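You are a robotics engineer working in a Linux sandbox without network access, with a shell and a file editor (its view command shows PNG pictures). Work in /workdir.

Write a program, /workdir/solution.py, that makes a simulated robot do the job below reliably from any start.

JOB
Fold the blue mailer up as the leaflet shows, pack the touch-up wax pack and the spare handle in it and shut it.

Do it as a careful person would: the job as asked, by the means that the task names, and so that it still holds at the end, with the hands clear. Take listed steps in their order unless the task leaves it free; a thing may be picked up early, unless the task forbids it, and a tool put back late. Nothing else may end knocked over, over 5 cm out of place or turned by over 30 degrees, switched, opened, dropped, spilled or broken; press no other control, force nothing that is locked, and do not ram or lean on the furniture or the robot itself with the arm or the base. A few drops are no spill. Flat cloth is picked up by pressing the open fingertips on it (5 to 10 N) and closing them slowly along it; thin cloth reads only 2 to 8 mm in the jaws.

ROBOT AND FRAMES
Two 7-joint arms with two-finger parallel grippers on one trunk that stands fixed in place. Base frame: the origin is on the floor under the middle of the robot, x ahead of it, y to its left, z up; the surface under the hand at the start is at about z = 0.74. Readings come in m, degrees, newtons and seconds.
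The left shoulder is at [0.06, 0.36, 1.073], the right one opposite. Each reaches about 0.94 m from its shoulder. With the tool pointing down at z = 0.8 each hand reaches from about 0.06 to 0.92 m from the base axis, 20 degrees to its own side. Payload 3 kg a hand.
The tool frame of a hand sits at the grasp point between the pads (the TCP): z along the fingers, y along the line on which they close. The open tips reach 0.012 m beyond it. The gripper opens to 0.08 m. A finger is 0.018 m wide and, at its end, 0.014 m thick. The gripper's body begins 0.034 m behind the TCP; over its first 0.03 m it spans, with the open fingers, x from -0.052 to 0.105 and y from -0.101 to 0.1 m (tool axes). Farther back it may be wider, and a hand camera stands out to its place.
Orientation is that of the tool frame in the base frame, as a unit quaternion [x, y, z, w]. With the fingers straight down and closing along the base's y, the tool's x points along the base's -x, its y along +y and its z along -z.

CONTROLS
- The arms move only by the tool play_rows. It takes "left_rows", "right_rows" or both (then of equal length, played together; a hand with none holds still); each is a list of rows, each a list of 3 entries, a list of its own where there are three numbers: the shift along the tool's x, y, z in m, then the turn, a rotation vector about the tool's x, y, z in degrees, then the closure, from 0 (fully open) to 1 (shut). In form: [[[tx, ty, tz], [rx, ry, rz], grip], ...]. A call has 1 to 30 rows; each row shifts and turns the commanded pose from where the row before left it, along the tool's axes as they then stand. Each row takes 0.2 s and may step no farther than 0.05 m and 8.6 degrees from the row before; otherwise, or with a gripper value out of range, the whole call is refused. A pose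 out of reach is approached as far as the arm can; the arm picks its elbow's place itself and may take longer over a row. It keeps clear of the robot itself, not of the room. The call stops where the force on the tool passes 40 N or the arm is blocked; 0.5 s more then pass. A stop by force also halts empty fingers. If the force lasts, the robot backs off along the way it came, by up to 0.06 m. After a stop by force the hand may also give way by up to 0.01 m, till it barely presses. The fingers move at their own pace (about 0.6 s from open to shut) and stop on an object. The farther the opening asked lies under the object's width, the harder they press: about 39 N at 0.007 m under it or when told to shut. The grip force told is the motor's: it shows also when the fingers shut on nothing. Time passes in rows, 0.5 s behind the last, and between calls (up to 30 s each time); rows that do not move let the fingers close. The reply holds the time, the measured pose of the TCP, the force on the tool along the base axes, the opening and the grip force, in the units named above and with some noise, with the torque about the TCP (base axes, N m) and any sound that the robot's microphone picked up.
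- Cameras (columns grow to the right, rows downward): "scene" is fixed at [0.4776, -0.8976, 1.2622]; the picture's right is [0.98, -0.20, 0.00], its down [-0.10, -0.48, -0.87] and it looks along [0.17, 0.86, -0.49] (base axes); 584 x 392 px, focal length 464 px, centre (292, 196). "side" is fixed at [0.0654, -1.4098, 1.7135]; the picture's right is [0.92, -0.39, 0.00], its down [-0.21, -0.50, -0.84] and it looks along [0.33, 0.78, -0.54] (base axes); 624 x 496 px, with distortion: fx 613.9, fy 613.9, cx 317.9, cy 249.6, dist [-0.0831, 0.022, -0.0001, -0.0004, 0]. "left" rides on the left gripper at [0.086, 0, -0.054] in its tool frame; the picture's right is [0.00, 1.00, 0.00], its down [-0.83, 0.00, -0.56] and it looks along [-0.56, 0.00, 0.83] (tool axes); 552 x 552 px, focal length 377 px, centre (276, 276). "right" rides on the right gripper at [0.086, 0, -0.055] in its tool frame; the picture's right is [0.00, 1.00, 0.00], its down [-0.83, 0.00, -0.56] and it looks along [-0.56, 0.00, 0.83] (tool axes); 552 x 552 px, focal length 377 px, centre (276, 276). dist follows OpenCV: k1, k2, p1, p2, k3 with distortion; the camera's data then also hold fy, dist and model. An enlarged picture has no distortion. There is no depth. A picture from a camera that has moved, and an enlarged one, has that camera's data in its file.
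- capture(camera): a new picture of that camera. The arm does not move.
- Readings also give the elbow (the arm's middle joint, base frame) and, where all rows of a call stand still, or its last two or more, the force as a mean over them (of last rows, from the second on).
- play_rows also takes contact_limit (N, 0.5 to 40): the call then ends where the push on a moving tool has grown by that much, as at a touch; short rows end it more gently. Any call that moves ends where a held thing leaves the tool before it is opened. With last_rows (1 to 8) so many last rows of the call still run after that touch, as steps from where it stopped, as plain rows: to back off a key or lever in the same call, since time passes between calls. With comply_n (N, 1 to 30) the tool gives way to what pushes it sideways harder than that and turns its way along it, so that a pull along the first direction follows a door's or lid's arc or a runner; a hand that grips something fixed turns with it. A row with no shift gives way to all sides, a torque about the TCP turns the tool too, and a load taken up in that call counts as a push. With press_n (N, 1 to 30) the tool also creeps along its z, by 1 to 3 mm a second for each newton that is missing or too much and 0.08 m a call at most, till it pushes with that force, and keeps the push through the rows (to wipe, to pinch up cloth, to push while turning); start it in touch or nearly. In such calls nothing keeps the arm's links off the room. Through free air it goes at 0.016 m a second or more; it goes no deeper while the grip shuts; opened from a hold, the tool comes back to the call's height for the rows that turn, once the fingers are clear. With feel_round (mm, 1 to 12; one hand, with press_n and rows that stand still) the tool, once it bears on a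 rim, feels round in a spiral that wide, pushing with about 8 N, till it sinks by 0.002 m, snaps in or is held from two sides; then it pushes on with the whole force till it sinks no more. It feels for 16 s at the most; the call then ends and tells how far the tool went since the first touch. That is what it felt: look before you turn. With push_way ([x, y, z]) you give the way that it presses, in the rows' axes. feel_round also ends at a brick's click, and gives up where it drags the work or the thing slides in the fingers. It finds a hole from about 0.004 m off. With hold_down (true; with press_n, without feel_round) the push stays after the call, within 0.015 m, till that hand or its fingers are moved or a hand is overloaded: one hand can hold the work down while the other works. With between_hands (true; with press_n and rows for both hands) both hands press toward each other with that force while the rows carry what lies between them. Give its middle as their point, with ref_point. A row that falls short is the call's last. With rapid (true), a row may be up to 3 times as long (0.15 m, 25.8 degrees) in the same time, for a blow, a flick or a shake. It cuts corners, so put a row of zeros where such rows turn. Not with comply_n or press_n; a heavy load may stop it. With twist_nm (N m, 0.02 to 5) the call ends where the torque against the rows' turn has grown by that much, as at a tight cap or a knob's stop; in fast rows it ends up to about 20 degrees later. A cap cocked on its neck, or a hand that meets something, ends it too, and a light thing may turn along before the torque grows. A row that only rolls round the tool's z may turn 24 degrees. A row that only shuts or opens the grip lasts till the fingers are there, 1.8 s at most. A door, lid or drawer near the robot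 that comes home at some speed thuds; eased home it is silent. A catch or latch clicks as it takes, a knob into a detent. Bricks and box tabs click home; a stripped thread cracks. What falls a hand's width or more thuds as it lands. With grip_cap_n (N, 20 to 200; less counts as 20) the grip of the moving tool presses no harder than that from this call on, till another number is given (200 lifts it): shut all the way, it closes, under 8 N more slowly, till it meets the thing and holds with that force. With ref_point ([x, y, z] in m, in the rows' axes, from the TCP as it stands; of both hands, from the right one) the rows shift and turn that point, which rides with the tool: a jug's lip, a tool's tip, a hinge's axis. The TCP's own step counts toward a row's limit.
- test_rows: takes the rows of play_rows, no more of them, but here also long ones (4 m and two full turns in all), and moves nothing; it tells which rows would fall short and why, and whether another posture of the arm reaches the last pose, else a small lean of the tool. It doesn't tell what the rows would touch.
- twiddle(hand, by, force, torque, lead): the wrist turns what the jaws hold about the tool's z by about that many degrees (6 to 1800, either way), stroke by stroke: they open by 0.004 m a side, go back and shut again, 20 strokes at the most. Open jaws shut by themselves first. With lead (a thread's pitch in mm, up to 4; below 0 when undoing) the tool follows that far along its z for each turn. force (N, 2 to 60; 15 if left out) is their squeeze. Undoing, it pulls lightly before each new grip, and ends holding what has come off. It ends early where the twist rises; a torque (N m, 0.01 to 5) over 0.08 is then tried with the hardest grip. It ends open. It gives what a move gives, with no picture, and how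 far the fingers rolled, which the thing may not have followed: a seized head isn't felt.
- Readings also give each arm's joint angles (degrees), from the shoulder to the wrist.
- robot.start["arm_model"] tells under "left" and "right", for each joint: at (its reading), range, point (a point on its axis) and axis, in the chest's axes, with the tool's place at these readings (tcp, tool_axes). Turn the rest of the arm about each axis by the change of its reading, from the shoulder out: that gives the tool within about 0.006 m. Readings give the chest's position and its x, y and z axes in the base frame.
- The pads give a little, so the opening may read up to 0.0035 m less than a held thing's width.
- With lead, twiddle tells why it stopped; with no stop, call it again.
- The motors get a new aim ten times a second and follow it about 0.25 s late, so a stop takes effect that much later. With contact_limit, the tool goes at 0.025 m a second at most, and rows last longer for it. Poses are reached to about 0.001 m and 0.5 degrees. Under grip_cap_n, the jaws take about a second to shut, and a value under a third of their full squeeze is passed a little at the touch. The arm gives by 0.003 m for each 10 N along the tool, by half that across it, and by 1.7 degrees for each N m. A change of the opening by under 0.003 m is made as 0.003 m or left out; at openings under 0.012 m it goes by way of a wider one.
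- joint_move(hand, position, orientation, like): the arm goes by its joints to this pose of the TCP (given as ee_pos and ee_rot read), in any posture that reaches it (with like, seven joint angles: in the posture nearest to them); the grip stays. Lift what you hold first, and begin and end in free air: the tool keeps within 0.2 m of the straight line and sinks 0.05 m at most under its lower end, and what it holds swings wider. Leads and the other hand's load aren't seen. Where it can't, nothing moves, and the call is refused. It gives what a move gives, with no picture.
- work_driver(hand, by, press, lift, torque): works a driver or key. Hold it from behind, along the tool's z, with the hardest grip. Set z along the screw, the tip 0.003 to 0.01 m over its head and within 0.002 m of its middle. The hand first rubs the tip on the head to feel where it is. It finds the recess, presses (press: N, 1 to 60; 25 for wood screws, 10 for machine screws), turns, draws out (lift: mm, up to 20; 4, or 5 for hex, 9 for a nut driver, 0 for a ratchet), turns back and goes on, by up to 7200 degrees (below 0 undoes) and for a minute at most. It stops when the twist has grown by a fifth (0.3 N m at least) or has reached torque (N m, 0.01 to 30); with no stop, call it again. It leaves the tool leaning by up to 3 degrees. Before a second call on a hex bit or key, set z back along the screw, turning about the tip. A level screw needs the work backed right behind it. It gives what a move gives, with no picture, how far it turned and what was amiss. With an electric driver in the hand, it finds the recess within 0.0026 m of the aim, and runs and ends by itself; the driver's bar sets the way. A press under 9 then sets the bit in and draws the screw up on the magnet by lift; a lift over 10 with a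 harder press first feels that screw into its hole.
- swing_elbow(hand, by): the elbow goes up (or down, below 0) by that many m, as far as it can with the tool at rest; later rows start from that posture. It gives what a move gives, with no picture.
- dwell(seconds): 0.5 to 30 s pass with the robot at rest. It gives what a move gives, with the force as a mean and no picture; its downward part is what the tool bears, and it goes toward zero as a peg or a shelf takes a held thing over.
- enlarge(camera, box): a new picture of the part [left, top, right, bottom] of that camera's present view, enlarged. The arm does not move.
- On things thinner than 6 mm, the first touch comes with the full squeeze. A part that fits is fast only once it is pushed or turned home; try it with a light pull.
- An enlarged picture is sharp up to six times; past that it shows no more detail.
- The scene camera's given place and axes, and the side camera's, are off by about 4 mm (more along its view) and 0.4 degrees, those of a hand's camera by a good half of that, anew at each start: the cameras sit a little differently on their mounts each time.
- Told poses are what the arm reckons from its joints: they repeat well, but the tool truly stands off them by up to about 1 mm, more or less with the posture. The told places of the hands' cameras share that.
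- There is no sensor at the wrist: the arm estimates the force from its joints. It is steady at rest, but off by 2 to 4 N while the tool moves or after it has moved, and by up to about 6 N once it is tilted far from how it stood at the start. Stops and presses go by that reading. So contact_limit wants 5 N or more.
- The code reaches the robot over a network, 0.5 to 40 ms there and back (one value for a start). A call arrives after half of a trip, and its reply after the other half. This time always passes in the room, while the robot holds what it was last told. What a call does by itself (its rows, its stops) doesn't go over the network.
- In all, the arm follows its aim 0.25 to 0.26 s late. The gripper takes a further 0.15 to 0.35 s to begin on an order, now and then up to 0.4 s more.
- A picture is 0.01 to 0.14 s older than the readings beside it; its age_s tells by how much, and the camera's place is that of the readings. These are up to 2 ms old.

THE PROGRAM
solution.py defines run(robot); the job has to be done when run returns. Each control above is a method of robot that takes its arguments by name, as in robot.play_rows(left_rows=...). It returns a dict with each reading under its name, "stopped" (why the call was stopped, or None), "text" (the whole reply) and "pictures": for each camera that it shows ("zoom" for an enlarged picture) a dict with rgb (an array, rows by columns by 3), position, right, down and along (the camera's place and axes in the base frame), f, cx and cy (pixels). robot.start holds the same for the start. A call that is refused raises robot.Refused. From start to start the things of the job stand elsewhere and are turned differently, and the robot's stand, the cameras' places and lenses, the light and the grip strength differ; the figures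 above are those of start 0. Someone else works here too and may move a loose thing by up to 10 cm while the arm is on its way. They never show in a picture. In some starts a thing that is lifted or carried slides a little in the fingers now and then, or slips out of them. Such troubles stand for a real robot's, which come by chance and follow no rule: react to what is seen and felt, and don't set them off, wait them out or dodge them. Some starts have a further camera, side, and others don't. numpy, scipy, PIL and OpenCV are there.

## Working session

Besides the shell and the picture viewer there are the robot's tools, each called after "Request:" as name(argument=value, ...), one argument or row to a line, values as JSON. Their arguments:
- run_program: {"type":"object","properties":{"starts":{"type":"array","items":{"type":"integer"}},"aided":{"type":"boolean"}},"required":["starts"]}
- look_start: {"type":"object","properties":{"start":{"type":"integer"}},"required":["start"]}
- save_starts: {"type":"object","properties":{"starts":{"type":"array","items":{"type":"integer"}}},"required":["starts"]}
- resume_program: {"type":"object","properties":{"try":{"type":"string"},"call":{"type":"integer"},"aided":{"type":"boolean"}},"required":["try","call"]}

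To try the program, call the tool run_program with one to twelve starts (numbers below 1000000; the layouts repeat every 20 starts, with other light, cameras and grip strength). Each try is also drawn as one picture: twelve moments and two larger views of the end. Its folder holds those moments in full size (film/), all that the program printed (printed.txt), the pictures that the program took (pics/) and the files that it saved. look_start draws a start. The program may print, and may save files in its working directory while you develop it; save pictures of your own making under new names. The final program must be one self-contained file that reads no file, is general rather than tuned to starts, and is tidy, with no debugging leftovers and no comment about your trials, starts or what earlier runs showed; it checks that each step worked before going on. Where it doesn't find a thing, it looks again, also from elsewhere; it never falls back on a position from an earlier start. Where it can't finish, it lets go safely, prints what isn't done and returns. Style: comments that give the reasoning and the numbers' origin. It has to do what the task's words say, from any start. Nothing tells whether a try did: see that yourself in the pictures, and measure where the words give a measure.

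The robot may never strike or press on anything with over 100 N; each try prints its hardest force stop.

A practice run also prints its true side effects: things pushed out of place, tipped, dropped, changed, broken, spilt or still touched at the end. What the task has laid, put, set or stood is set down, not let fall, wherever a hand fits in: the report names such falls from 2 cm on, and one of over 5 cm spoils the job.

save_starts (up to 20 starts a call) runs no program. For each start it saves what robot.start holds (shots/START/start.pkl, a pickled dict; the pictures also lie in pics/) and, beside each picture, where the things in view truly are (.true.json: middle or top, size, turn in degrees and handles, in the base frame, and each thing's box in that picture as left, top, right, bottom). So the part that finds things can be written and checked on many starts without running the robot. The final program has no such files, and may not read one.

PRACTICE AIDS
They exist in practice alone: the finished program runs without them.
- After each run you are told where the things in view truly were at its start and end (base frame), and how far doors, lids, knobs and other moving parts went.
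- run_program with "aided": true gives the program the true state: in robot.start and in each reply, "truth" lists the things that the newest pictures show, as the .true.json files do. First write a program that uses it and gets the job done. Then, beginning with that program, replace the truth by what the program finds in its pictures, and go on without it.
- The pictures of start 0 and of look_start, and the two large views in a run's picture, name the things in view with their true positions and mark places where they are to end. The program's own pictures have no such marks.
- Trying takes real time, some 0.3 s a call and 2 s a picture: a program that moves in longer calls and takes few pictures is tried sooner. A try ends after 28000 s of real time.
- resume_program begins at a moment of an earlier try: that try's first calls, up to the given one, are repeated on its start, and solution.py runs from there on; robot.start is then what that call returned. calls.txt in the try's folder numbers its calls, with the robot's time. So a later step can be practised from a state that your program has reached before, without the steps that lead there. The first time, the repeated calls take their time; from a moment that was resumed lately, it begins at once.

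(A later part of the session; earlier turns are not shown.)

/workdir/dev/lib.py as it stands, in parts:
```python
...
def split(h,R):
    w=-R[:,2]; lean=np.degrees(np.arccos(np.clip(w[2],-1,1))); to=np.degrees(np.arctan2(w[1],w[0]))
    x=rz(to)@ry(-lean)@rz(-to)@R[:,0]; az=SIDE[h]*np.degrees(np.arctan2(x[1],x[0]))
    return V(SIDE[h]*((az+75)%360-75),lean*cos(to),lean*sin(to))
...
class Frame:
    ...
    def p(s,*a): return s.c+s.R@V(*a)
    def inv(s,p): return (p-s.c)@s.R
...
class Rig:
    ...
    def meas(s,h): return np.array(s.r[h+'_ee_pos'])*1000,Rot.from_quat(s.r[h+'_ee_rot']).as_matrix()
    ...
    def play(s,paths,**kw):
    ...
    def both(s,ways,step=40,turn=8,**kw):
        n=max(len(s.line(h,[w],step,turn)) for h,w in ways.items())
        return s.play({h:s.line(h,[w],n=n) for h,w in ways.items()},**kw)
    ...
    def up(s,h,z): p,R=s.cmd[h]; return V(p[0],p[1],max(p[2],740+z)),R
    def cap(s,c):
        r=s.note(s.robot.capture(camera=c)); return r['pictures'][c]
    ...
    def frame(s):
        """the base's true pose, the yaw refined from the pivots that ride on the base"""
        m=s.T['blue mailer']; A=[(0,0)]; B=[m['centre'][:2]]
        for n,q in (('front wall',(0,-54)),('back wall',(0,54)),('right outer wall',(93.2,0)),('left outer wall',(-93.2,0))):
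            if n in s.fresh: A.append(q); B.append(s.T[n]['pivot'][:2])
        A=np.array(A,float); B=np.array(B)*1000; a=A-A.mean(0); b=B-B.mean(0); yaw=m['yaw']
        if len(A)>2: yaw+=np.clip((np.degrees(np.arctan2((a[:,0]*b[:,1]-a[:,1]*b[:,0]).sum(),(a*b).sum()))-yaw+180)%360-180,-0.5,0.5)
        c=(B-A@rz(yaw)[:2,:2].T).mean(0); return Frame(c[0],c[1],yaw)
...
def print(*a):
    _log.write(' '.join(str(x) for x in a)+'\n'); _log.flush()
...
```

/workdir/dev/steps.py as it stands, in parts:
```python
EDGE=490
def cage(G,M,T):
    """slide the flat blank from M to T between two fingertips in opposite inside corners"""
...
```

```bash
cd /workdir && ls && cat dev/lib.py
```

```text
__pycache__
build.sh
dev
geo.py
kin.py
pics
runs
shots
show.sh
solution.py
start0
tools.py
view
import numpy as np, pickle
from scipy.spatial.transform import Rotation as Rot
np.set_printoptions(precision=1,suppress=True,linewidth=200)
def rx(a): return Rot.from_euler('x',a,degrees=True).as_matrix()
def ry(a): return Rot.from_euler('y',a,degrees=True).as_matrix()
def rz(a): return Rot.from_euler('z',a,degrees=True).as_matrix()
def sin(a): return np.sin(np.radians(a))
def cos(a): return np.cos(np.radians(a))
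def V(*a): return np.array(a,float)
DOWN=np.diag([-1.,1,-1]); SIDE={'left':1,'right':-1}; OTHER={'left':'right','right':'left'}
def hand(az,lean=0,to=0):
    """tool x (camera side) toward azimuth az; wrist leaning by lean toward azimuth to"""
    return rz(to)@ry(lean)@rz(-to)@rz(az+180)@DOWN
def split(h,R):
    w=-R[:,2]; lean=np.degrees(np.arccos(np.clip(w[2],-1,1))); to=np.degrees(np.arctan2(w[1],w[0]))
    x=rz(to)@ry(-lean)@rz(-to)@R[:,0]; az=SIDE[h]*np.degrees(np.arctan2(x[1],x[0]))
    return V(SIDE[h]*((az+75)%360-75),lean*cos(to),lean*sin(to))
def join(o): return hand(o[0],np.hypot(o[1],o[2]),np.degrees(np.arctan2(o[2],o[1])))
class Frame:
    def __init__(s,x,y,yaw): s.c=V(x,y,740); s.R=rz(yaw); s.yaw=yaw
    def p(s,*a): return s.c+s.R@V(*a)
    def inv(s,p): return (p-s.c)@s.R
    def pose(s,at,R,point=(0,0,12)):
        R=s.R@R; return s.p(*at)-R@V(*point),R
    def __repr__(s): return '(%.1f %.1f %.1f)'%(s.c[0],s.c[1],s.yaw)
class Rig:
    def __init__(s,robot):
        s.robot=robot; s.r=robot.start; s.cmd={}; s.g={}; s.T={}; s.shots=[]
        for h in SIDE: s.sync(h); s.g[h]=float(np.clip(s.r[h+'_width']*1000,0,80)) if s.r[h+'_gripper_force']<5 else 0
        s.note(s.r)
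    def note(s,r):
        if 'left_ee_pos' in r: s.r=r
        s.fresh=set()
        for t in r.get('truth',[]): n=t['name'].replace('blue mailer ',''); s.T[n]=t; s.fresh.add(n)
        return r
    def meas(s,h): return np.array(s.r[h+'_ee_pos'])*1000,Rot.from_quat(s.r[h+'_ee_rot']).as_matrix()
    def sync(s,h): s.cmd[h]=s.meas(h)
    def F(s,h): return np.array(s.r[h+'_wrist_force'])
    def ang(s,*names): return ' '.join('%s=%.0f%s'%(''.join(w[0] for w in n.split()),s.T[n]['now'],'' if n in s.fresh else '?') for n in names if n in s.T)
    def play(s,paths,**kw):
        n=max(len(p) for p in paths.values())
        for i in range(0,n,30):
            args={}
            for h,path in paths.items():
                path=list(path)+[path[-1]]*(n-len(path)); rows=[]; p0,R0=s.cmd[h]
                for p,R,g in path[i:i+30]:
                    rows.append([(R0.T@(p-p0)/1000).tolist(),np.degrees(Rot.from_matrix(R0.T@R).as_rotvec()).tolist(),float(1-g/80)]); p0,R0=p,R
                args[h+'_rows']=rows; s.cmd[h]=(p0,R0); s.g[h]=g
            s.note(s.robot.play_rows(**args,**kw))
            if s.r['stopped']:
                print('  STOP',s.r['stopped'][:150])
                if 'contact_limit' not in kw: s.cap('side'); raise SystemExit
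                for h in paths: s.sync(h)
                return False
            for h in paths:
                e=np.linalg.norm(s.meas(h)[0]-s.cmd[h][0]); a=np.degrees(Rot.from_matrix(s.meas(h)[1].T@s.cmd[h][1]).magnitude())
                if e>12 or a>5:
                    print('  SHORT',h,round(e),round(a),s.r[h+'_joint angles']); s.cap('side'); raise SystemExit
        return True
    def line(s,h,ways,step=40,turn=8,n=None):
        p0,R0=s.cmd[h]; g=s.g[h]; out=[]
        for w in ways:
            p,R=w[0],w[1]; g=w[2] if len(w)>2 else g
            o0,o1=split(h,R0),split(h,R); d=o1-o0
            k=n or max(1,int(np.ceil(max(np.linalg.norm(p-p0)/step,(abs(d[0])+np.hypot(d[1],d[2]))/turn)-1e-6)))
            out+=[(p0+(p-p0)*j/k,join(o0+d*j/k),g) for j in range(1,k+1)]
            p0,R0=p,R
        return out
    def go(s,h,*ways,step=40,turn=8,**kw): return s.play({h:s.line(h,ways,step,turn)},**kw)
    def both(s,ways,step=40,turn=8,**kw):
        n=max(len(s.line(h,[w],step,turn)) for h,w in ways.items())
        return s.play({h:s.line(h,[w],n=n) for h,w in ways.items()},**kw)
    def grip(s,h,g,**kw): return s.play({h:[s.cmd[h]+(g,)]},**kw)
    def wait(s,t): s.note(s.robot.dwell(seconds=t))
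    def up(s,h,z): p,R=s.cmd[h]; return V(p[0],p[1],max(p[2],740+z)),R
    def cap(s,c):
        r=s.note(s.robot.capture(camera=c)); return r['pictures'][c]
    def zoom(s,c,P,half=60):
        cam=s.robot.start['pictures'][c] if c in s.robot.start['pictures'] else s.cap(c)
        d=P/1000-cam['position']; u=cam['f']*d@cam['right']/(d@cam['along'])+cam['cx']; v=cam['f']*d@cam['down']/(d@cam['along'])+cam['cy']
        H,W=cam['rgb'].shape[:2]; hv=half*H/W
        u=np.clip(u,half,W-half); v=np.clip(v,hv,H-hv)
        return s.note(s.robot.enlarge(camera=c,box=[int(u-half),int(v-hv),int(u+half),int(v+hv)]))
    def frame(s):
        """the base's true pose, the yaw refined from the pivots that ride on the base"""
        m=s.T['blue mailer']; A=[(0,0)]; B=[m['centre'][:2]]
        for n,q in (('front wall',(0,-54)),('back wall',(0,54)),('right outer wall',(93.2,0)),('left outer wall',(-93.2,0))):
            if n in s.fresh: A.append(q); B.append(s.T[n]['pivot'][:2])
        A=np.array(A,float); B=np.array(B)*1000; a=A-A.mean(0); b=B-B.mean(0); yaw=m['yaw']
        if len(A)>2: yaw+=np.clip((np.degrees(np.arctan2((a[:,0]*b[:,1]-a[:,1]*b[:,0]).sum(),(a*b).sum()))-yaw+180)%360-180,-0.5,0.5)
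        c=(B-A@rz(yaw)[:2,:2].T).mean(0); return Frame(c[0],c[1],yaw)
_log=open('log.txt','w')
def print(*a):
    _log.write(' '.join(str(x) for x in a)+'\n'); _log.flush()
def rest(h): return V(400,SIDE[h]*330,1000),hand(SIDE[h]*150)
```

```bash
cd /workdir && cat dev/steps.py dev/run.py show.sh build.sh tools.py kin.py
```

```text
EDGE=490
def cage(G,M,T):
    """slide the flat blank from M to T between two fingertips in opposite inside corners"""
    turn=(T.yaw-M.yaw+180)%360-180; best=None
    for sx in (1,-1):
        for back in ((sx*139.4,55.3),(sx*77.3,None)):
            d=V(back[0],back[1] or 215,0)-V(-sx*139.4,-55.3,0); d=rz(M.yaw+turn/2)@d
            score=abs(d[1])/np.linalg.norm(d)
            if best is None or score>best[0]: best=(score,sx,back,'left' if d[1]>0 else 'right')
    _,sx,back,hb=best; hf=OTHER[hb]
    az={h:min((0,90,180,270),key=lambda a:abs((M.yaw+turn/2+a-SIDE[h]*120+180)%360-180)) for h in SIDE}
    def spot(h,c):
        hx,hy=(9,14) if az[h]%180==0 else (14,9)
        if h==hf: return -sx*(139.4+hx+c),-(55.3+hy+c)
        if back[1]: return sx*(139.4+hx+c),55.3+hy+c
        return sx*(77.3+hx+c),213.6+hy+c*0.7
    def at(F,c,z): return {h:F.pose(spot(h,c)+(z,),hand(az[h]))+(0,) for h in SIDE}
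    G.both(at(M,8,120)); G.both(at(M,8,25)); G.both(at(M,8,1.2),step=8); G.both(at(M,0.8,1.2),step=3)
    n=int(np.ceil(max(abs(turn)/4,np.linalg.norm(T.c-M.c)/15)))
    Fs=[Frame(*(M.c+(T.c-M.c)*k/n)[:2],M.yaw+turn*k/n) for k in range(1,n+1)]
    G.play({h:[at(F,0.8,1.2)[h] for F in Fs] for h in SIDE})
    print('caged',G.F('left'),G.F('right'))
    G.both(at(T,6,1.2),step=3); G.both(at(T,6,100))
def press(G,h,M,at,R,g,force=14,high=100):
    drop=9*np.sqrt(1-min(1,R[2,2]**2))
    P=lambda z: M.pose((at[0],at[1],at[2]+drop+z),R)+(g,)
    G.go(h,P(high),P(12)); G.go(h,P(2),step=5); f0=G.F(h)[2]
    for d in np.arange(3,10.1,1.5):
        G.go(h,P(-d),step=3)
        if G.F(h)[2]-f0>force-2: break
    print('press',d,G.F(h),f0)
def ramp(M,hinge,out,x,a,r,lean):
    """pose with the fingertips on the outer face of a flap at angle a, r from its hinge (out=+-1: flap lies toward +-y)"""
    R=hand(-90*out,lean,90*out); n=V(0,-out*sin(a),cos(a))
    at=V(x,hinge+out*r*cos(a),1.5+r*sin(a))-1.5*n
    return M.pose(at,R,(9*np.clip(8*n@R[:,0],-1,1),0,12))
def front_wall(G,M):
    st=lambda t: print(t,G.F('right')@M.R,G.F('left')@M.R,G.ang('front wall','right front ear'),G.frame())
    press(G,'left',M,(0,18,3),hand(-90,35,90),80)
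    R=hand(90,45,-90); P=lambda y,z: M.pose((0,y,z),R,(9,0,12))+(30,)
    G.go('right',P(-135,100),P(-135,-14)); G.go('right',P(-107,-14),step=10)
    A=lambda a: ramp(M,-54,-1,0,a,np.interp(a,(0,60),(53,48)),np.interp(a,(90,145),(45,25)))
    G.go('right',*[A(a) for a in np.arange(-8,135,6)]); st('130')
    for a in (140,146):
        G.go('right',A(a),step=2); st(a)
    G.wait(4); st('held')
    G.go('right',*[A(a) for a in np.arange(140,65,-8)]); st('free')
    G.both({'right':G.up('right',120),'left':G.up('left',120)})
def clamp_pose(M,sx,z=48): return M.pose((sx*60,-54,z),hand(90-90*sx,20,90-90*sx),(0,0,0))
def clamp(G,h,M,sx):
    G.go(h,clamp_pose(M,sx,150)+(50,),clamp_pose(M,sx,85)); G.go(h,clamp_pose(M,sx),step=8); G.grip(h,0)
    print('clamp',G.r[h+'_width'],G.F(h),G.frame(),G.ang('front wall'))
def carry(G,h,M,T,sx):
    turn=(T.yaw-M.yaw+180)%360-180; n=int(np.ceil(max(abs(turn)/5,np.linalg.norm(T.c-M.c)/15)))
    G.play({h:[clamp_pose(Frame(*(M.c+(T.c-M.c)*k/n)[:2],M.yaw+turn*k/n),sx)+(0,) for k in range(1,n+1)]})
    print('carried',T,G.frame(),G.T['blue mailer']['tilt'],G.F(h))
def unclamp(G,h):
    G.grip(h,40); G.go(h,G.up(h,150))
def back_wall(G,M):
    st=lambda t: print(t,G.F('left')@M.R,G.F('right')@M.R,G.ang('back wall','lid','tuck flap','left outer wall'),G.frame(),G.T['blue mailer']['tilt'])
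    G.go('right',M.pose((-175,0,160),hand(180,20,180))+(80,))
    press(G,'right',M,(-178,0,3),hand(180,20,180),80)
    x=-25; R=hand(-90,50,90); P=lambda y,z: M.pose((x,y,z),R,(9,0,12))+(0,)
    G.go('left',P(300,100),P(300,-18)); G.cap('left'); G.go('left',P(263,-18),step=10)
    A=lambda a,r,lean: ramp(M,54,1,x,a,r,lean)
    a0=-4
    for a1 in (10,25,50,75,95):
        G.go('left',*[A(a,np.interp(a,(0,60),(209,190)),np.interp(a,(0,90),(50,60))) for a in np.linspace(a0,a1,7)[1:]]); a0=a1; st(a1)
    G.zoom('side',M.p(0,54,100),110)
    G.go('left',A(95,50,60),step=15); st('slid')
    B=lambda a: A(a,50,np.interp(a,(95,145),(60,25)))
    G.go('left',*[B(a) for a in np.arange(100,135,6)]); st(130)
    for a in (140,146):
        G.go('left',B(a),step=2); st(a)
    G.zoom('side',M.p(0,54,100),110)
    G.wait(4); st('held')
    G.go('left',*[B(a) for a in np.arange(140,94,-5)],A(80,50,68),M.pose((x,100,55),hand(-90,68,90))); st('free')
    G.go('left',M.pose((x,170,150),hand(-90,50,90)),rest('left')); G.go('right',G.up('right',150))
def run(robot):
    G=Rig(robot); G.both({h:G.up(h,200) for h in SIDE})
    A=Frame(EDGE+55,-30,-60); B=Frame(EDGE+170,0,45)
    cage(G,G.frame(),A); G.both({h:rest(h) for h in SIDE}); G.cap('side'); M=G.frame(); print('A',A,M)
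    front_wall(G,M); G.go('left',rest('left')); M=G.frame()
    clamp(G,'right',M,1); carry(G,'right',M,B,1); unclamp(G,'right'); M=G.frame()
    back_wall(G,M); G.cap('side')
#!/bin/bash
# show.sh [cols] [width] : log of the last run and a sheet of its own pictures in view/a.png
d=$(ls -d runs/* | tail -1); cat $d/log.txt 2>/dev/null | cut -c1-200 | tail -${3:-70}
python3 -c "
from tools import *
fs=[f for f in sorted(glob.glob('$d/pics/*.png')) if '/000_' not in f]
if fs: sheet(fs,'view/a.png',${1:-3},w=${2:-480})"
#!/bin/bash
cd /workdir; cat dev/lib.py dev/steps.py dev/run.py > solution.py; python3 -m py_compile solution.py
"""offline helpers (development only)"""
import cv2,json,glob,numpy as np,os,sys
def load(png):
    c=json.load(open(png[:-4]+'.json'))
    c={k:(np.array(v) if isinstance(v,list) else v) for k,v in c.items()}
    c['rgb']=cv2.imread(png)[:,:,::-1].copy()
    return c
def project(c,P):
    d=np.asarray(P)-c['position']
    z=d@c['along']; x=d@c['right']/z; y=d@c['down']/z
    if 'dist' in c:
        k1,k2,p1,p2,k3=c['dist']; r2=x*x+y*y; f=1+k1*r2+k2*r2*r2+k3*r2**3
        x,y=x*f+2*p1*x*y+p2*(r2+2*x*x),y*f+p1*(r2+2*y*y)+2*p2*x*y
    return np.stack([c['f']*x+c['cx'],c.get('fy',c['f'])*y+c['cy']],-1)
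def rectify(c,org,yaw,xs,ys,z):
    X,Y=np.meshgrid(xs,ys); a=np.radians(yaw)
    P=np.stack([org[0]+X*np.cos(a)-Y*np.sin(a),org[1]+X*np.sin(a)+Y*np.cos(a),X*0+z],-1)
    uv=(project(c,P)-0.5).astype(np.float32)
    return cv2.remap(c['rgb'],uv[...,0],uv[...,1],cv2.INTER_LINEAR)
def last():
    return sorted(glob.glob('runs/*'))[-1]
def sheet(files,out,cols=3,w=None):
    ims=[cv2.imread(f) for f in files]
    H=max(i.shape[0] for i in ims);W=max(i.shape[1] for i in ims)
    T=[]
    for f,i in zip(files,ims):
        t=np.zeros((H,W,3),np.uint8); t[:i.shape[0],:i.shape[1]]=i
        if w: t=cv2.resize(t,(w,int(H*w/W)),interpolation=cv2.INTER_AREA)
        cv2.putText(t,os.path.basename(f)[:-4],(4,16),0,0.55,(0,255,255),1); T.append(t)
    while len(T)%cols: T.append(T[0]*0)
    cv2.imwrite(out,np.vstack([np.hstack(T[i:i+cols]) for i in range(0,len(T),cols)]))
"""offline kinematics and clearance checks (development only)"""
import numpy as np,pickle
from scipy.spatial.transform import Rotation as Rot
_S=pickle.load(open('/workdir/shots/17/start.pkl','rb')); AM=_S['arm_model']; CH=np.array(_S['chest position'])
def _rot(a,t):
    K=np.array([[0,-a[2],a[1]],[a[2],0,-a[0]],[-a[1],a[0],0]]); return np.eye(3)+np.sin(t)*K+(1-np.cos(t))*K@K
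class Arm:
    def __init__(s,h):
        m=AM[h]; s.q0=np.radians(m['at']); s.lim=np.radians(m['range']); s.pt=np.array(m['point'])+CH
        s.ax=np.array(m['axis']); s.ax/=np.linalg.norm(s.ax,axis=1)[:,None]; s.tcp=np.array(m['tcp'])+CH; s.R0=Rot.from_matrix(np.array(m['tool_axes']).T).as_matrix()
    def fk(s,q):
        R=np.eye(3); t=np.zeros(3); P=[];A=[]
        for i in range(7):
            p=R@s.pt[i]+t; a=R@s.ax[i]; P.append(p);A.append(a); Q=_rot(a,q[i]-s.q0[i]); R=Q@R; t=Q@(t-p)+p
        return R@s.tcp+t,R@s.R0,np.array(P),np.array(A)
    def ik(s,p,R,q,n=60):
        q=q.copy(); mid=s.lim.mean(1); half=(s.lim[:,1]-s.lim[:,0])/2
        for it in range(n):
            x,Q,P,A=s.fk(q); e=np.r_[p-x,0.3*Rot.from_matrix(R@Q.T).as_rotvec()]
            J=np.vstack([np.cross(A,x-P).T,0.3*A.T]); Ji=J.T@np.linalg.inv(J@J.T+1e-4*np.eye(6))
            u=(q-mid)/half; g=-0.25*u**7; g[2]-=0.03*q[2]
            dq=Ji@e+((np.eye(7)-np.linalg.pinv(J)@J)@g if it<n-8 else 0); dq*=min(1,0.15/max(1e-9,abs(dq).max()))
            q=np.clip(q+dq,s.lim[:,0],s.lim[:,1])
        x,Q,P,A=s.fk(q); return q,np.linalg.norm(p-x)*1000+np.degrees(Rot.from_matrix(R@Q.T).magnitude())*3
    def solve(s,p,R):
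        out=[]
        for q7 in (-150,-60,20,100):
            q=s.q0.copy(); q[6]=np.radians(q7); q,e=s.ik(p,R,q,90)
            if e<1 and not any(abs(q-o).max()<0.3 for o in out): out.append(q)
        return out
ARM={h:Arm(h) for h in('left','right')}
```

```bash
cd /workdir && ls runs | tail -5 && ls runs/020_start19 runs/020_start19/film | head -40 && cat runs/020_start19/calls.txt && cat runs/020_start19/log.txt; ls shots/19 shots/19/pics; cat geo.py | head -60
```

```text
016_start17
017_start17
018_start19
019_start0
020_start19
runs/020_start19:
calls.txt
film
film.png
log.txt
pics
printed.txt
solution.py

runs/020_start19/film:
00_0s.png
01_0s.png
02_6s.png
03_6s.png
04_12s.png
05_12s.png
06_22s.png
07_22s.png
08_32s.png
09_32s.png
10_32s.png
11_32s.png
1 0.8 s play_rows
2 4.0 s play_rows
3 5.8 s play_rows
4 6.9 s play_rows
5 8.3 s play_rows
6 12.2 s play_rows
7 13.3 s play_rows
8 14.5 s play_rows
9 17.0 s play_rows
10 17.1 s capture
11 22.2 s play_rows
12 23.1 s play_rows
13 24.1 s play_rows
14 24.8 s play_rows
15 25.6 s play_rows
16 26.3 s play_rows
17 31.9 s play_rows
18 31.9 s capture
caged [-0.3  0.1  0. ] [ 0.4 -0.3 -0.7]
A (545.0 -30.0 -60.0) (687.4 -147.1 -2.1)
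press 7.5 [-2.8 -0.3 13.2] -0.8
  STOP stopped in row 24 (right hand): the force on the tool passed its limit at 133 N (the readings are from after the stop); the commanded pose is now the 
shots/19:
pics
start.pkl

shots/19/pics:
000_left.json
000_left.png
000_left.true.json
000_right.json
000_right.png
000_right.true.json
000_scene.json
000_scene.png
000_scene.true.json
000_side.json
000_side.png
000_side.true.json
import pickle,json,glob,numpy as np
acc={}
for s in range(20):
    T={}
    for f in glob.glob(f'shots/{s}/pics/*.true.json'):
        for x in json.load(open(f))['things']: T[x['name']]=x
    c=np.array(T['blue mailer']['centre'][:2])
    a=np.radians(T['blue mailer']['yaw'])
    R=np.array([[np.cos(a),-np.sin(a)],[np.sin(a),np.cos(a)]])
    for n,x in T.items():
        if 'moves' in x:
            for k in ('centre','pivot'):
                acc.setdefault((n,k),[]).append((np.array(x[k][:2])-c)@R)
            if 'handles' in x: acc.setdefault((n,'h'),[]).append((np.array(x['handles'][0][:2])-c)@R)
        if n=='leaflet': print(s,x)
for k in sorted(acc): print(k,len(acc[k]),np.round(np.mean(acc[k],0)*1000,1))
```

View /workdir/start0/pics/000_scene.png

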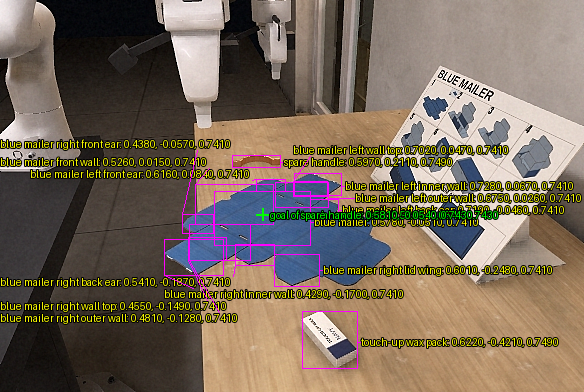

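```bash
cd /workdir && cat > dev/run.py <<'EOF'
def run(robot):
    G=Rig(robot); 
    for h in SIDE: G.g[h]=0
    G.cap('side'); M=G.frame(); print(M, G.T['blue mailer'])
    for h in SIDE: print(h,M.inv(G.meas(h)[0]),split(h,G.meas(h)[1]),G.F(h),G.r[h+'_width'])
    G.cap('left'); G.cap('right')
    loc={h:(M.inv(G.cmd[h][0]),M.R.T@G.cmd[h][1]) for h in SIDE}
    T=Frame(EDGE+55,-30,-60); turn=(T.yaw-M.yaw+180)%360-180
    n=40
    def at(k,h):
        F=Frame(*(M.c+(T.c-M.c)*k/n)[:2],M.yaw+turn*k/n); p=F.p(*loc[h][0]); p[2]=740+12.6
        return p,F.R@loc[h][1],0
    for k0 in range(0,n,5):
        G.play({h:[at(k,h) for k in range(k0+1,k0+6)] for h in SIDE})
        F=G.frame(); print(k0+5,F,[ (F.inv(G.meas(h)[0]),G.F(h)) for h in SIDE])
    G.cap('left'); G.cap('right')
EOF
./build.sh
```

```text
(no output)
```

Request:
resume_program(
  try="020_start19",
  call=5,
  aided=true,
)

```text
start 19: the program ran to its end; ended at 21 s after 13 calls; force stops 0; side effects: spares box right front ear is still touched; picture: runs/021_start19/film.png
truly, at the start (base frame, m): blue mailer middle [0.681, -0.153, 0.741], turned 5.0 degrees; touch-up wax pack middle [0.759, -0.361, 0.749], turned -13.0 degrees; blue mailer inside top [0.681, -0.149, 0.743], turned 5.0 degrees; spare handle middle [0.811, 0.333, 0.749], turned 105.0 degrees; blue mailer tuck flap middle [0.658, 0.093, 0.741], turned to -0.0 degrees (shut 90.0, open 0.0); blue mailer lid middle [0.665, 0.014, 0.741], turned to -0.0 degrees (shut 90.0, open 0.0); blue mailer left front ear middle [0.576, -0.246, 0.741], turned to -0.0 degrees (shut 90.0, open 0.0); blue mailer right lid wing middle [0.769, 0.024, 0.741], turned to 0.0 degrees (shut 90.0, open 0.0); blue mailer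 left lid wing middle [0.561, 0.004, 0.741], turned to 0.0 degrees (shut 90.0, open 0.0); blue mailer left wall top middle [0.524, -0.168, 0.741], turned to -0.0 degrees (shut 90.0, open 0.0); blue mailer left inner wall middle [0.491, -0.171, 0.741], turned to -0.0 degrees (shut 90.0, open 0.0); blue mailer front wall middle [0.689, -0.237, 0.741], turned to 0.0 degrees (shut 90.0, open 0.0); blue mailer left outer wall middle [0.558, -0.164, 0.741], turned to -0.0 degrees (shut 90.0, open 0.0); blue mailer back wall middle [0.673, -0.068, 0.741], turned to -0.0 degrees (shut 90.0, open 0.0); blue mailer right back ear middle [0.786, -0.059, 0.741], turned to 0.0 degrees (shut 90.0, open 0.0); blue mailer left back ear middle [0.56, -0.081, 0.741], turned to 0.0 degrees (shut 90.0, open 0.0)
truly, at the end (base frame, m): blue mailer middle [0.554, -0.059, 0.742], turned -53.0 degrees; touch-up wax pack middle [0.759, -0.361, 0.749], turned -13.0 degrees; blue mailer inside top [0.558, -0.057, 0.743], turned -53.0 degrees; spare handle middle [0.811, 0.333, 0.749], turned 105.0 degrees; blue mailer right front ear middle [0.557, -0.2, 0.741], turned to -0.0 degrees (shut 90.0, open 0.0); blue mailer right outer wall middle [0.629, -0.158, 0.742], turned to 0.0 degrees (shut 90.0, open 0.0); blue mailer left lid wing middle [0.625, 0.125, 0.742], turned to 0.0 degrees (shut 90.0, open 0.0); blue mailer right wall top middle [0.65, -0.185, 0.742], turned to 0.4 degrees (shut 90.0, open 0.0); blue mailer tuck flap middle [0.751, 0.09, 0.742], turned to -0.0 degrees (shut 90.0, open 0.0); blue mailer right inner wall middle [0.67, -0.211, 0.742], turned to -0.0 degrees (shut 90.0, open 0.0); blue mailer front wall middle [0.487, -0.11, 0.741], turned to 0.0 degrees (shut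 90.0, open 0.0); blue mailer lid middle [0.688, 0.042, 0.742], turned to 0.0 degrees (shut 90.0, open 0.0); blue mailer right back ear middle [0.689, -0.099, 0.742], turned to 0.0 degrees (shut 90.0, open 0.0); blue mailer left back ear middle [0.552, 0.082, 0.742], turned to 0.0 degrees (shut 90.0, open 0.0); blue mailer back wall middle [0.622, -0.008, 0.742], turned to -0.0 degrees (shut 90.0, open 0.0); blue mailer right lid wing middle [0.751, -0.041, 0.742], turned to 0.0 degrees (shut 90.0, open 0.0)
truly, parts that move: blue mailer tuck flap turns from 90 (shut) to 0 (open) degrees: -0 at the start, -0 to -0 on the way, -0 at the end; blue mailer lid turns from 90 (shut) to 0 (open) degrees: -0 at the start, -0 to -0 on the way, 0 at the end; blue mailer left front ear turns from 90 (shut) to 0 (open) degrees: -0 at the start, -0 to -0 on the way, -0 at the end; blue mailer right lid wing turns from 90 (shut) to 0 (open) degrees: 0 at the start, 0 to 0 on the way, 0 at the end; blue mailer left lid wing turns from 90 (shut) to 0 (open) degrees: 0 at the start, 0 to 0 on the way, 0 at the end; blue mailer left wall top turns from 90 (shut) to 0 (open) degrees: -0 at the start, -0 to -0 on the way, -0 at the end; blue mailer left inner wall turns from 90 (shut) to 0 (open) degrees: -0 at the start, -0 to -0 on the way, -0 at the end; blue mailer front wall turns from 90 (shut) to 0 (open) degrees: 0 at the start, 0 to 0 on the way, 0 at the end
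```

```bash
cd /workdir && cat runs/021_start19/log.txt | cut -c1-330; ./show.sh 3 480 0
```

```text
(682.8 -154.0 4.8) {'name': 'blue mailer', 'centre': [0.683, -0.154, 0.742], 'size': [0.186, 0.108, 0.003], 'yaw': 5.0, 'tilt': 0, 'foot_top_z': [0.74, 0.743]}
left [-91.1 228.2  12.7] [185.7   0.   -0.2] [-1.2 -0.6 -1.4] 0.0
right [150.1 -62.4  21.7] [-84.7   0.1  -0.1] [ 1.2  0.1 -0.3] 0.0
5 (672.7 -145.0 -0.5) [(array([-87.7, 238.9,  13. ]), array([-0.5, -1.3, -0.7])), (array([139.9, -63.1,  15.5]), array([ 0.6, -0.1,  4.1]))]
10 (658.1 -134.0 -7.4) [(array([-86.7, 243.3,  12.7]), array([0.2, 0. , 0.1])), (array([134.9, -63.8,  15.4]), array([ 2.7, -1.2,  4.2]))]
15 (642.7 -121.9 -14.5) [(array([-86.3, 245.8,  12.8]), array([-0.2, -0.4, -0.3])), (array([129.5, -64.9,  15.3]), array([2.9, 0.3, 2.6]))]
20 (626.4 -109.0 -22.1) [(array([-86.6, 247.1,  13. ]), array([ 0.2, -0.7,  0.6])), (array([126. , -65.9,  15.3]), array([2.8, 0.9, 4.7]))]
25 (608.7 -97.9 -29.2) [(array([-85.9, 249.5,  12.7]), array([-0.6, -0.3, -0.8])), (array([121.8, -66.6,  15.3]), array([ 2.3, -0.3,  4.1]))]
30 (590.4 -85.0 -37.0) [(array([-86.9, 249.7,  12.3]), array([-0.4, -1.5,  0.3])), (array([119. , -68.1,  15.2]), array([ 2. , -0.3,  5.7]))]
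35 (572.1 -72.4 -44.5) [(array([-86.8, 249.7,  13. ]), array([-1. , -0.6,  0.6])), (array([116.1, -69.8,  15.4]), array([ 3.3, -0.4,  5.2]))]
40 (554.4 -59.2 -52.8) [(array([-90.7, 247.1,  12.5]), array([-0.1, -0.3,  0.2])), (array([113.9, -71.1,  15.3]), array([ 2.8, -1.3,  5.6]))]
```

View /workdir/view/a.png

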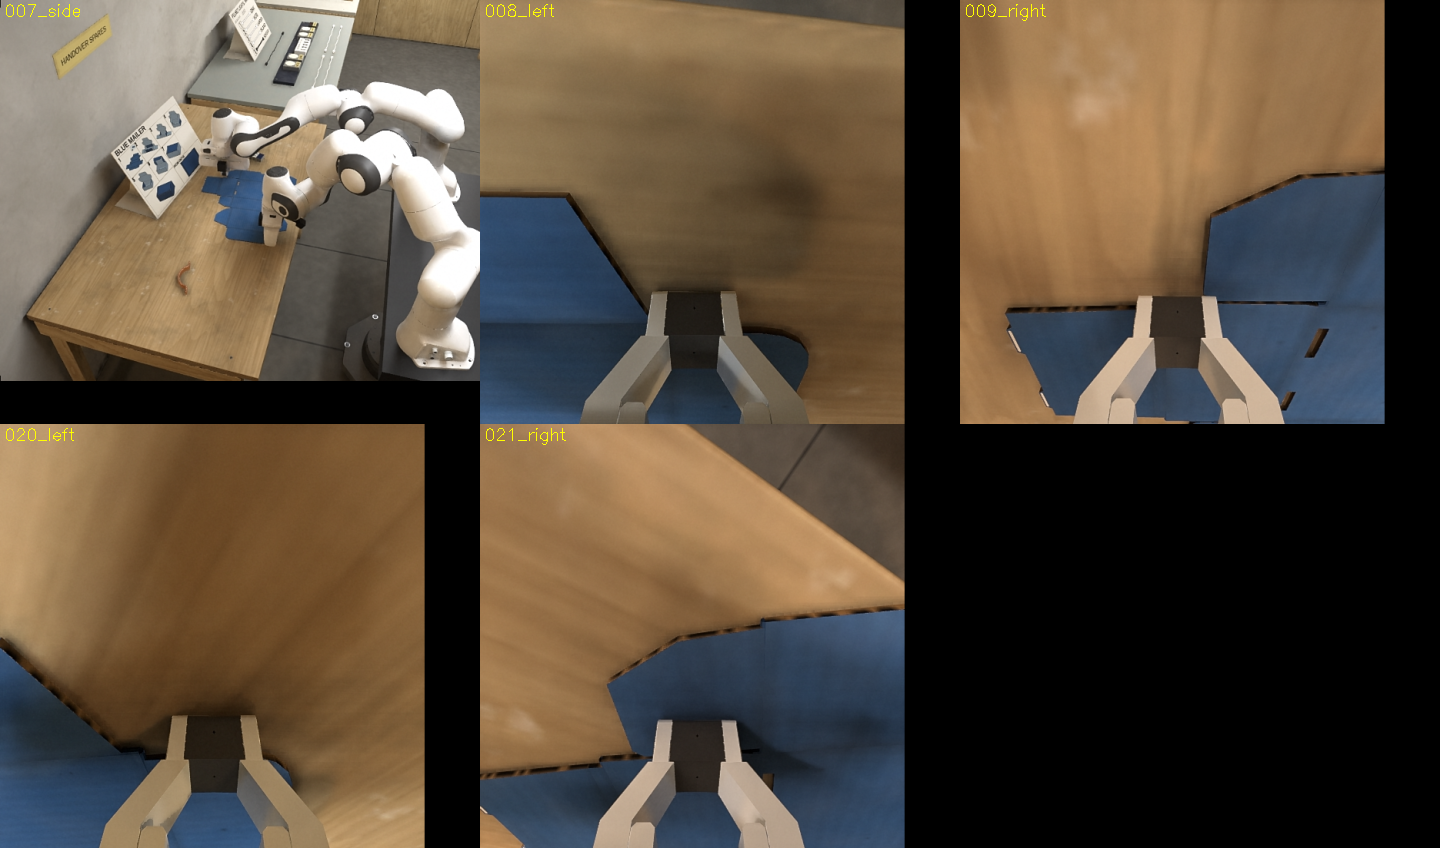

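```bash
cd /workdir && python3 - <<'EOF'
import re
s=open('dev/lib.py').read()
s=s.replace("""                if e>12 or a>5:""","""                if e>2 and np.linalg.norm(s.F(h))<4: print('  off',h,s.meas(h)[0]-s.cmd[h][0],round(a,1),s.r[h+'_joint angles'],s.r['text'][:300].replace('\\n',' | '))
                if e>12 or a>5:""")
open('dev/lib.py','w').write(s)
EOF
cat > dev/run.py <<'EOF'
def run(robot):
    G=Rig(robot); G.both({h:G.up(h,200) for h in SIDE})
    A=Frame(EDGE+55,-30,-60); B=Frame(EDGE+170,0,45)
    cage(G,G.frame(),A); print(G.r['text'])
EOF
./build.sh
```

```text
(no output)
```

Request:
run_program(
  starts=[19],
  aided=true,
)

```text
start 19: the program ran to its end; ended at 6 s after 5 calls; force stops 0; side effects: none; picture: runs/022_start19/film.png
truly, at the start (base frame, m): blue mailer middle [0.681, -0.153, 0.741], turned 5.0 degrees; touch-up wax pack middle [0.759, -0.361, 0.749], turned -13.0 degrees; blue mailer inside top [0.681, -0.149, 0.743], turned 5.0 degrees; spare handle middle [0.811, 0.333, 0.749], turned 105.0 degrees; blue mailer tuck flap middle [0.658, 0.093, 0.741], turned to -0.0 degrees (shut 90.0, open 0.0); blue mailer lid middle [0.665, 0.014, 0.741], turned to -0.0 degrees (shut 90.0, open 0.0); blue mailer left front ear middle [0.576, -0.246, 0.741], turned to -0.0 degrees (shut 90.0, open 0.0); blue mailer right lid wing middle [0.769, 0.024, 0.741], turned to 0.0 degrees (shut 90.0, open 0.0); blue mailer left lid wing middle [0.561, 0.004, 0.741], turned to 0.0 degrees (shut 90.0, open 0.0); blue mailer left wall top middle [0.524, -0.168, 0.741], turned to -0.0 degrees (shut 90.0, open 0.0); blue mailer left inner wall middle [0.491, -0.171, 0.741], turned to -0.0 degrees (shut 90.0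, open 0.0); blue mailer front wall middle [0.689, -0.237, 0.741], turned to 0.0 degrees (shut 90.0, open 0.0); blue mailer left outer wall middle [0.558, -0.164, 0.741], turned to -0.0 degrees (shut 90.0, open 0.0); blue mailer back wall middle [0.673, -0.068, 0.741], turned to -0.0 degrees (shut 90.0, open 0.0); blue mailer right back ear middle [0.786, -0.059, 0.741], turned to 0.0 degrees (shut 90.0, open 0.0); blue mailer left back ear middle [0.56, -0.081, 0.741], turned to 0.0 degrees (shut 90.0, open 0.0)
truly, at the end (base frame, m): blue mailer middle [0.681, -0.153, 0.741], turned 5.0 degrees; touch-up wax pack middle [0.759, -0.361, 0.749], turned -13.0 degrees; blue mailer inside top [0.681, -0.149, 0.743], turned 5.0 degrees; spare handle middle [0.811, 0.333, 0.749], turned 105.0 degrees; blue mailer right front ear middle [0.802, -0.225, 0.741], turned to -0.0 degrees (shut 90.0, open 0.0); blue mailer left lid wing middle [0.561, 0.004, 0.741], turned to 0.0 degrees (shut 90.0, open 0.0); blue mailer right wall top middle [0.838, -0.138, 0.741], turned to 0.0 degrees (shut 90.0, open 0.0); blue mailer right inner wall middle [0.871, -0.134, 0.741], turned to 0.0 degrees (shut 90.0, open 0.0); blue mailer right outer wall middle [0.804, -0.141, 0.741], turned to -0.0 degrees (shut 90.0, open 0.0); blue mailer tuck flap middle [0.658, 0.093, 0.741], turned to -0.0 degrees (shut 90.0, open 0.0); blue mailer lid middle [0.665, 0.014, 0.741], turned to -0.0 degrees (shut 90.0, open 0.0); blue mailer front wall middle [0.689, -0.237, 0.741], turned to 0.0 degrees (shut 90.0, open 0.0); blue mailer right back ear middle [0.786, -0.059, 0.741], turned to 0.0 degrees (shut 90.0, open 0.0); blue mailer back wall middle [0.673, -0.068, 0.741], turned to -0.0 degrees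 (shut 90.0, open 0.0); blue mailer right lid wing middle [0.769, 0.024, 0.741], turned to 0.0 degrees (shut 90.0, open 0.0); leaflet middle [1.066, -0.116, 0.873], turned -98.0 degrees
truly, parts that move: blue mailer tuck flap turns from 90 (shut) to 0 (open) degrees: -0 at the start, -0 to -0 on the way, -0 at the end; blue mailer lid turns from 90 (shut) to 0 (open) degrees: -0 at the start, -0 to -0 on the way, -0 at the end; blue mailer left front ear turns from 90 (shut) to 0 (open) degrees: -0 at the start, -0 to -0 on the way, -0 at the end; blue mailer right lid wing turns from 90 (shut) to 0 (open) degrees: 0 at the start, 0 to 0 on the way, 0 at the end; blue mailer left lid wing turns from 90 (shut) to 0 (open) degrees: 0 at the start, 0 to 0 on the way, 0 at the end; blue mailer left wall top turns from 90 (shut) to 0 (open) degrees: -0 at the start, -0 to -0 on the way, -0 at the end; blue mailer left inner wall turns from 90 (shut) to 0 (open) degrees: -0 at the start, -0 to -0 on the way, -0 at the end; blue mailer front wall turns from 90 (shut) to 0 (open) degrees: 0 at the start, 0 to 0 on the way, 0 at the end
```

```bash
cd /workdir && cat $(ls -d runs/* | tail -1)/log.txt | cut -c1-500
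```

```text
  off left [0.2 0.1 7.4] 0.2 [24.6, 36.5, 4.8, 118.0, -6.8, 25.7, 40.0] t: 6.0 | left_ee_pos: [0.5649, 0.0704, 0.7606] | left_ee_rot: [-0.047, 0.999, 0.001, 0.001] | left_wrist_force: [-0.8, -0.9, -0.2] | left_moment: [0.39, 0.02, 0.14] | left_width: 0.0 | left_gripper_force: 18.1 | left_joint angles: [24.6, 36.5, 4.8, 118.0, -6.8, 25.7, 40.0] | left_elbow: [0.288, 0.2479, 1.278] | right
  off right [-1.6 -0.5 16.8] 0.1 [7.9, 83.5, 10.8, 26.4, -11.4, 70.5, -82.4] t: 6.0 | left_ee_pos: [0.5649, 0.0704, 0.7606] | left_ee_rot: [-0.047, 0.999, 0.001, 0.001] | left_wrist_force: [-0.8, -0.9, -0.2] | left_moment: [0.39, 0.02, 0.14] | left_width: 0.0 | left_gripper_force: 18.1 | left_joint angles: [24.6, 36.5, 4.8, 118.0, -6.8, 25.7, 40.0] | left_elbow: [0.288, 0.2479, 1.278] | right
  SHORT right 17 0 [7.9, 83.5, 10.8, 26.4, -11.4, 70.5, -82.4]
```

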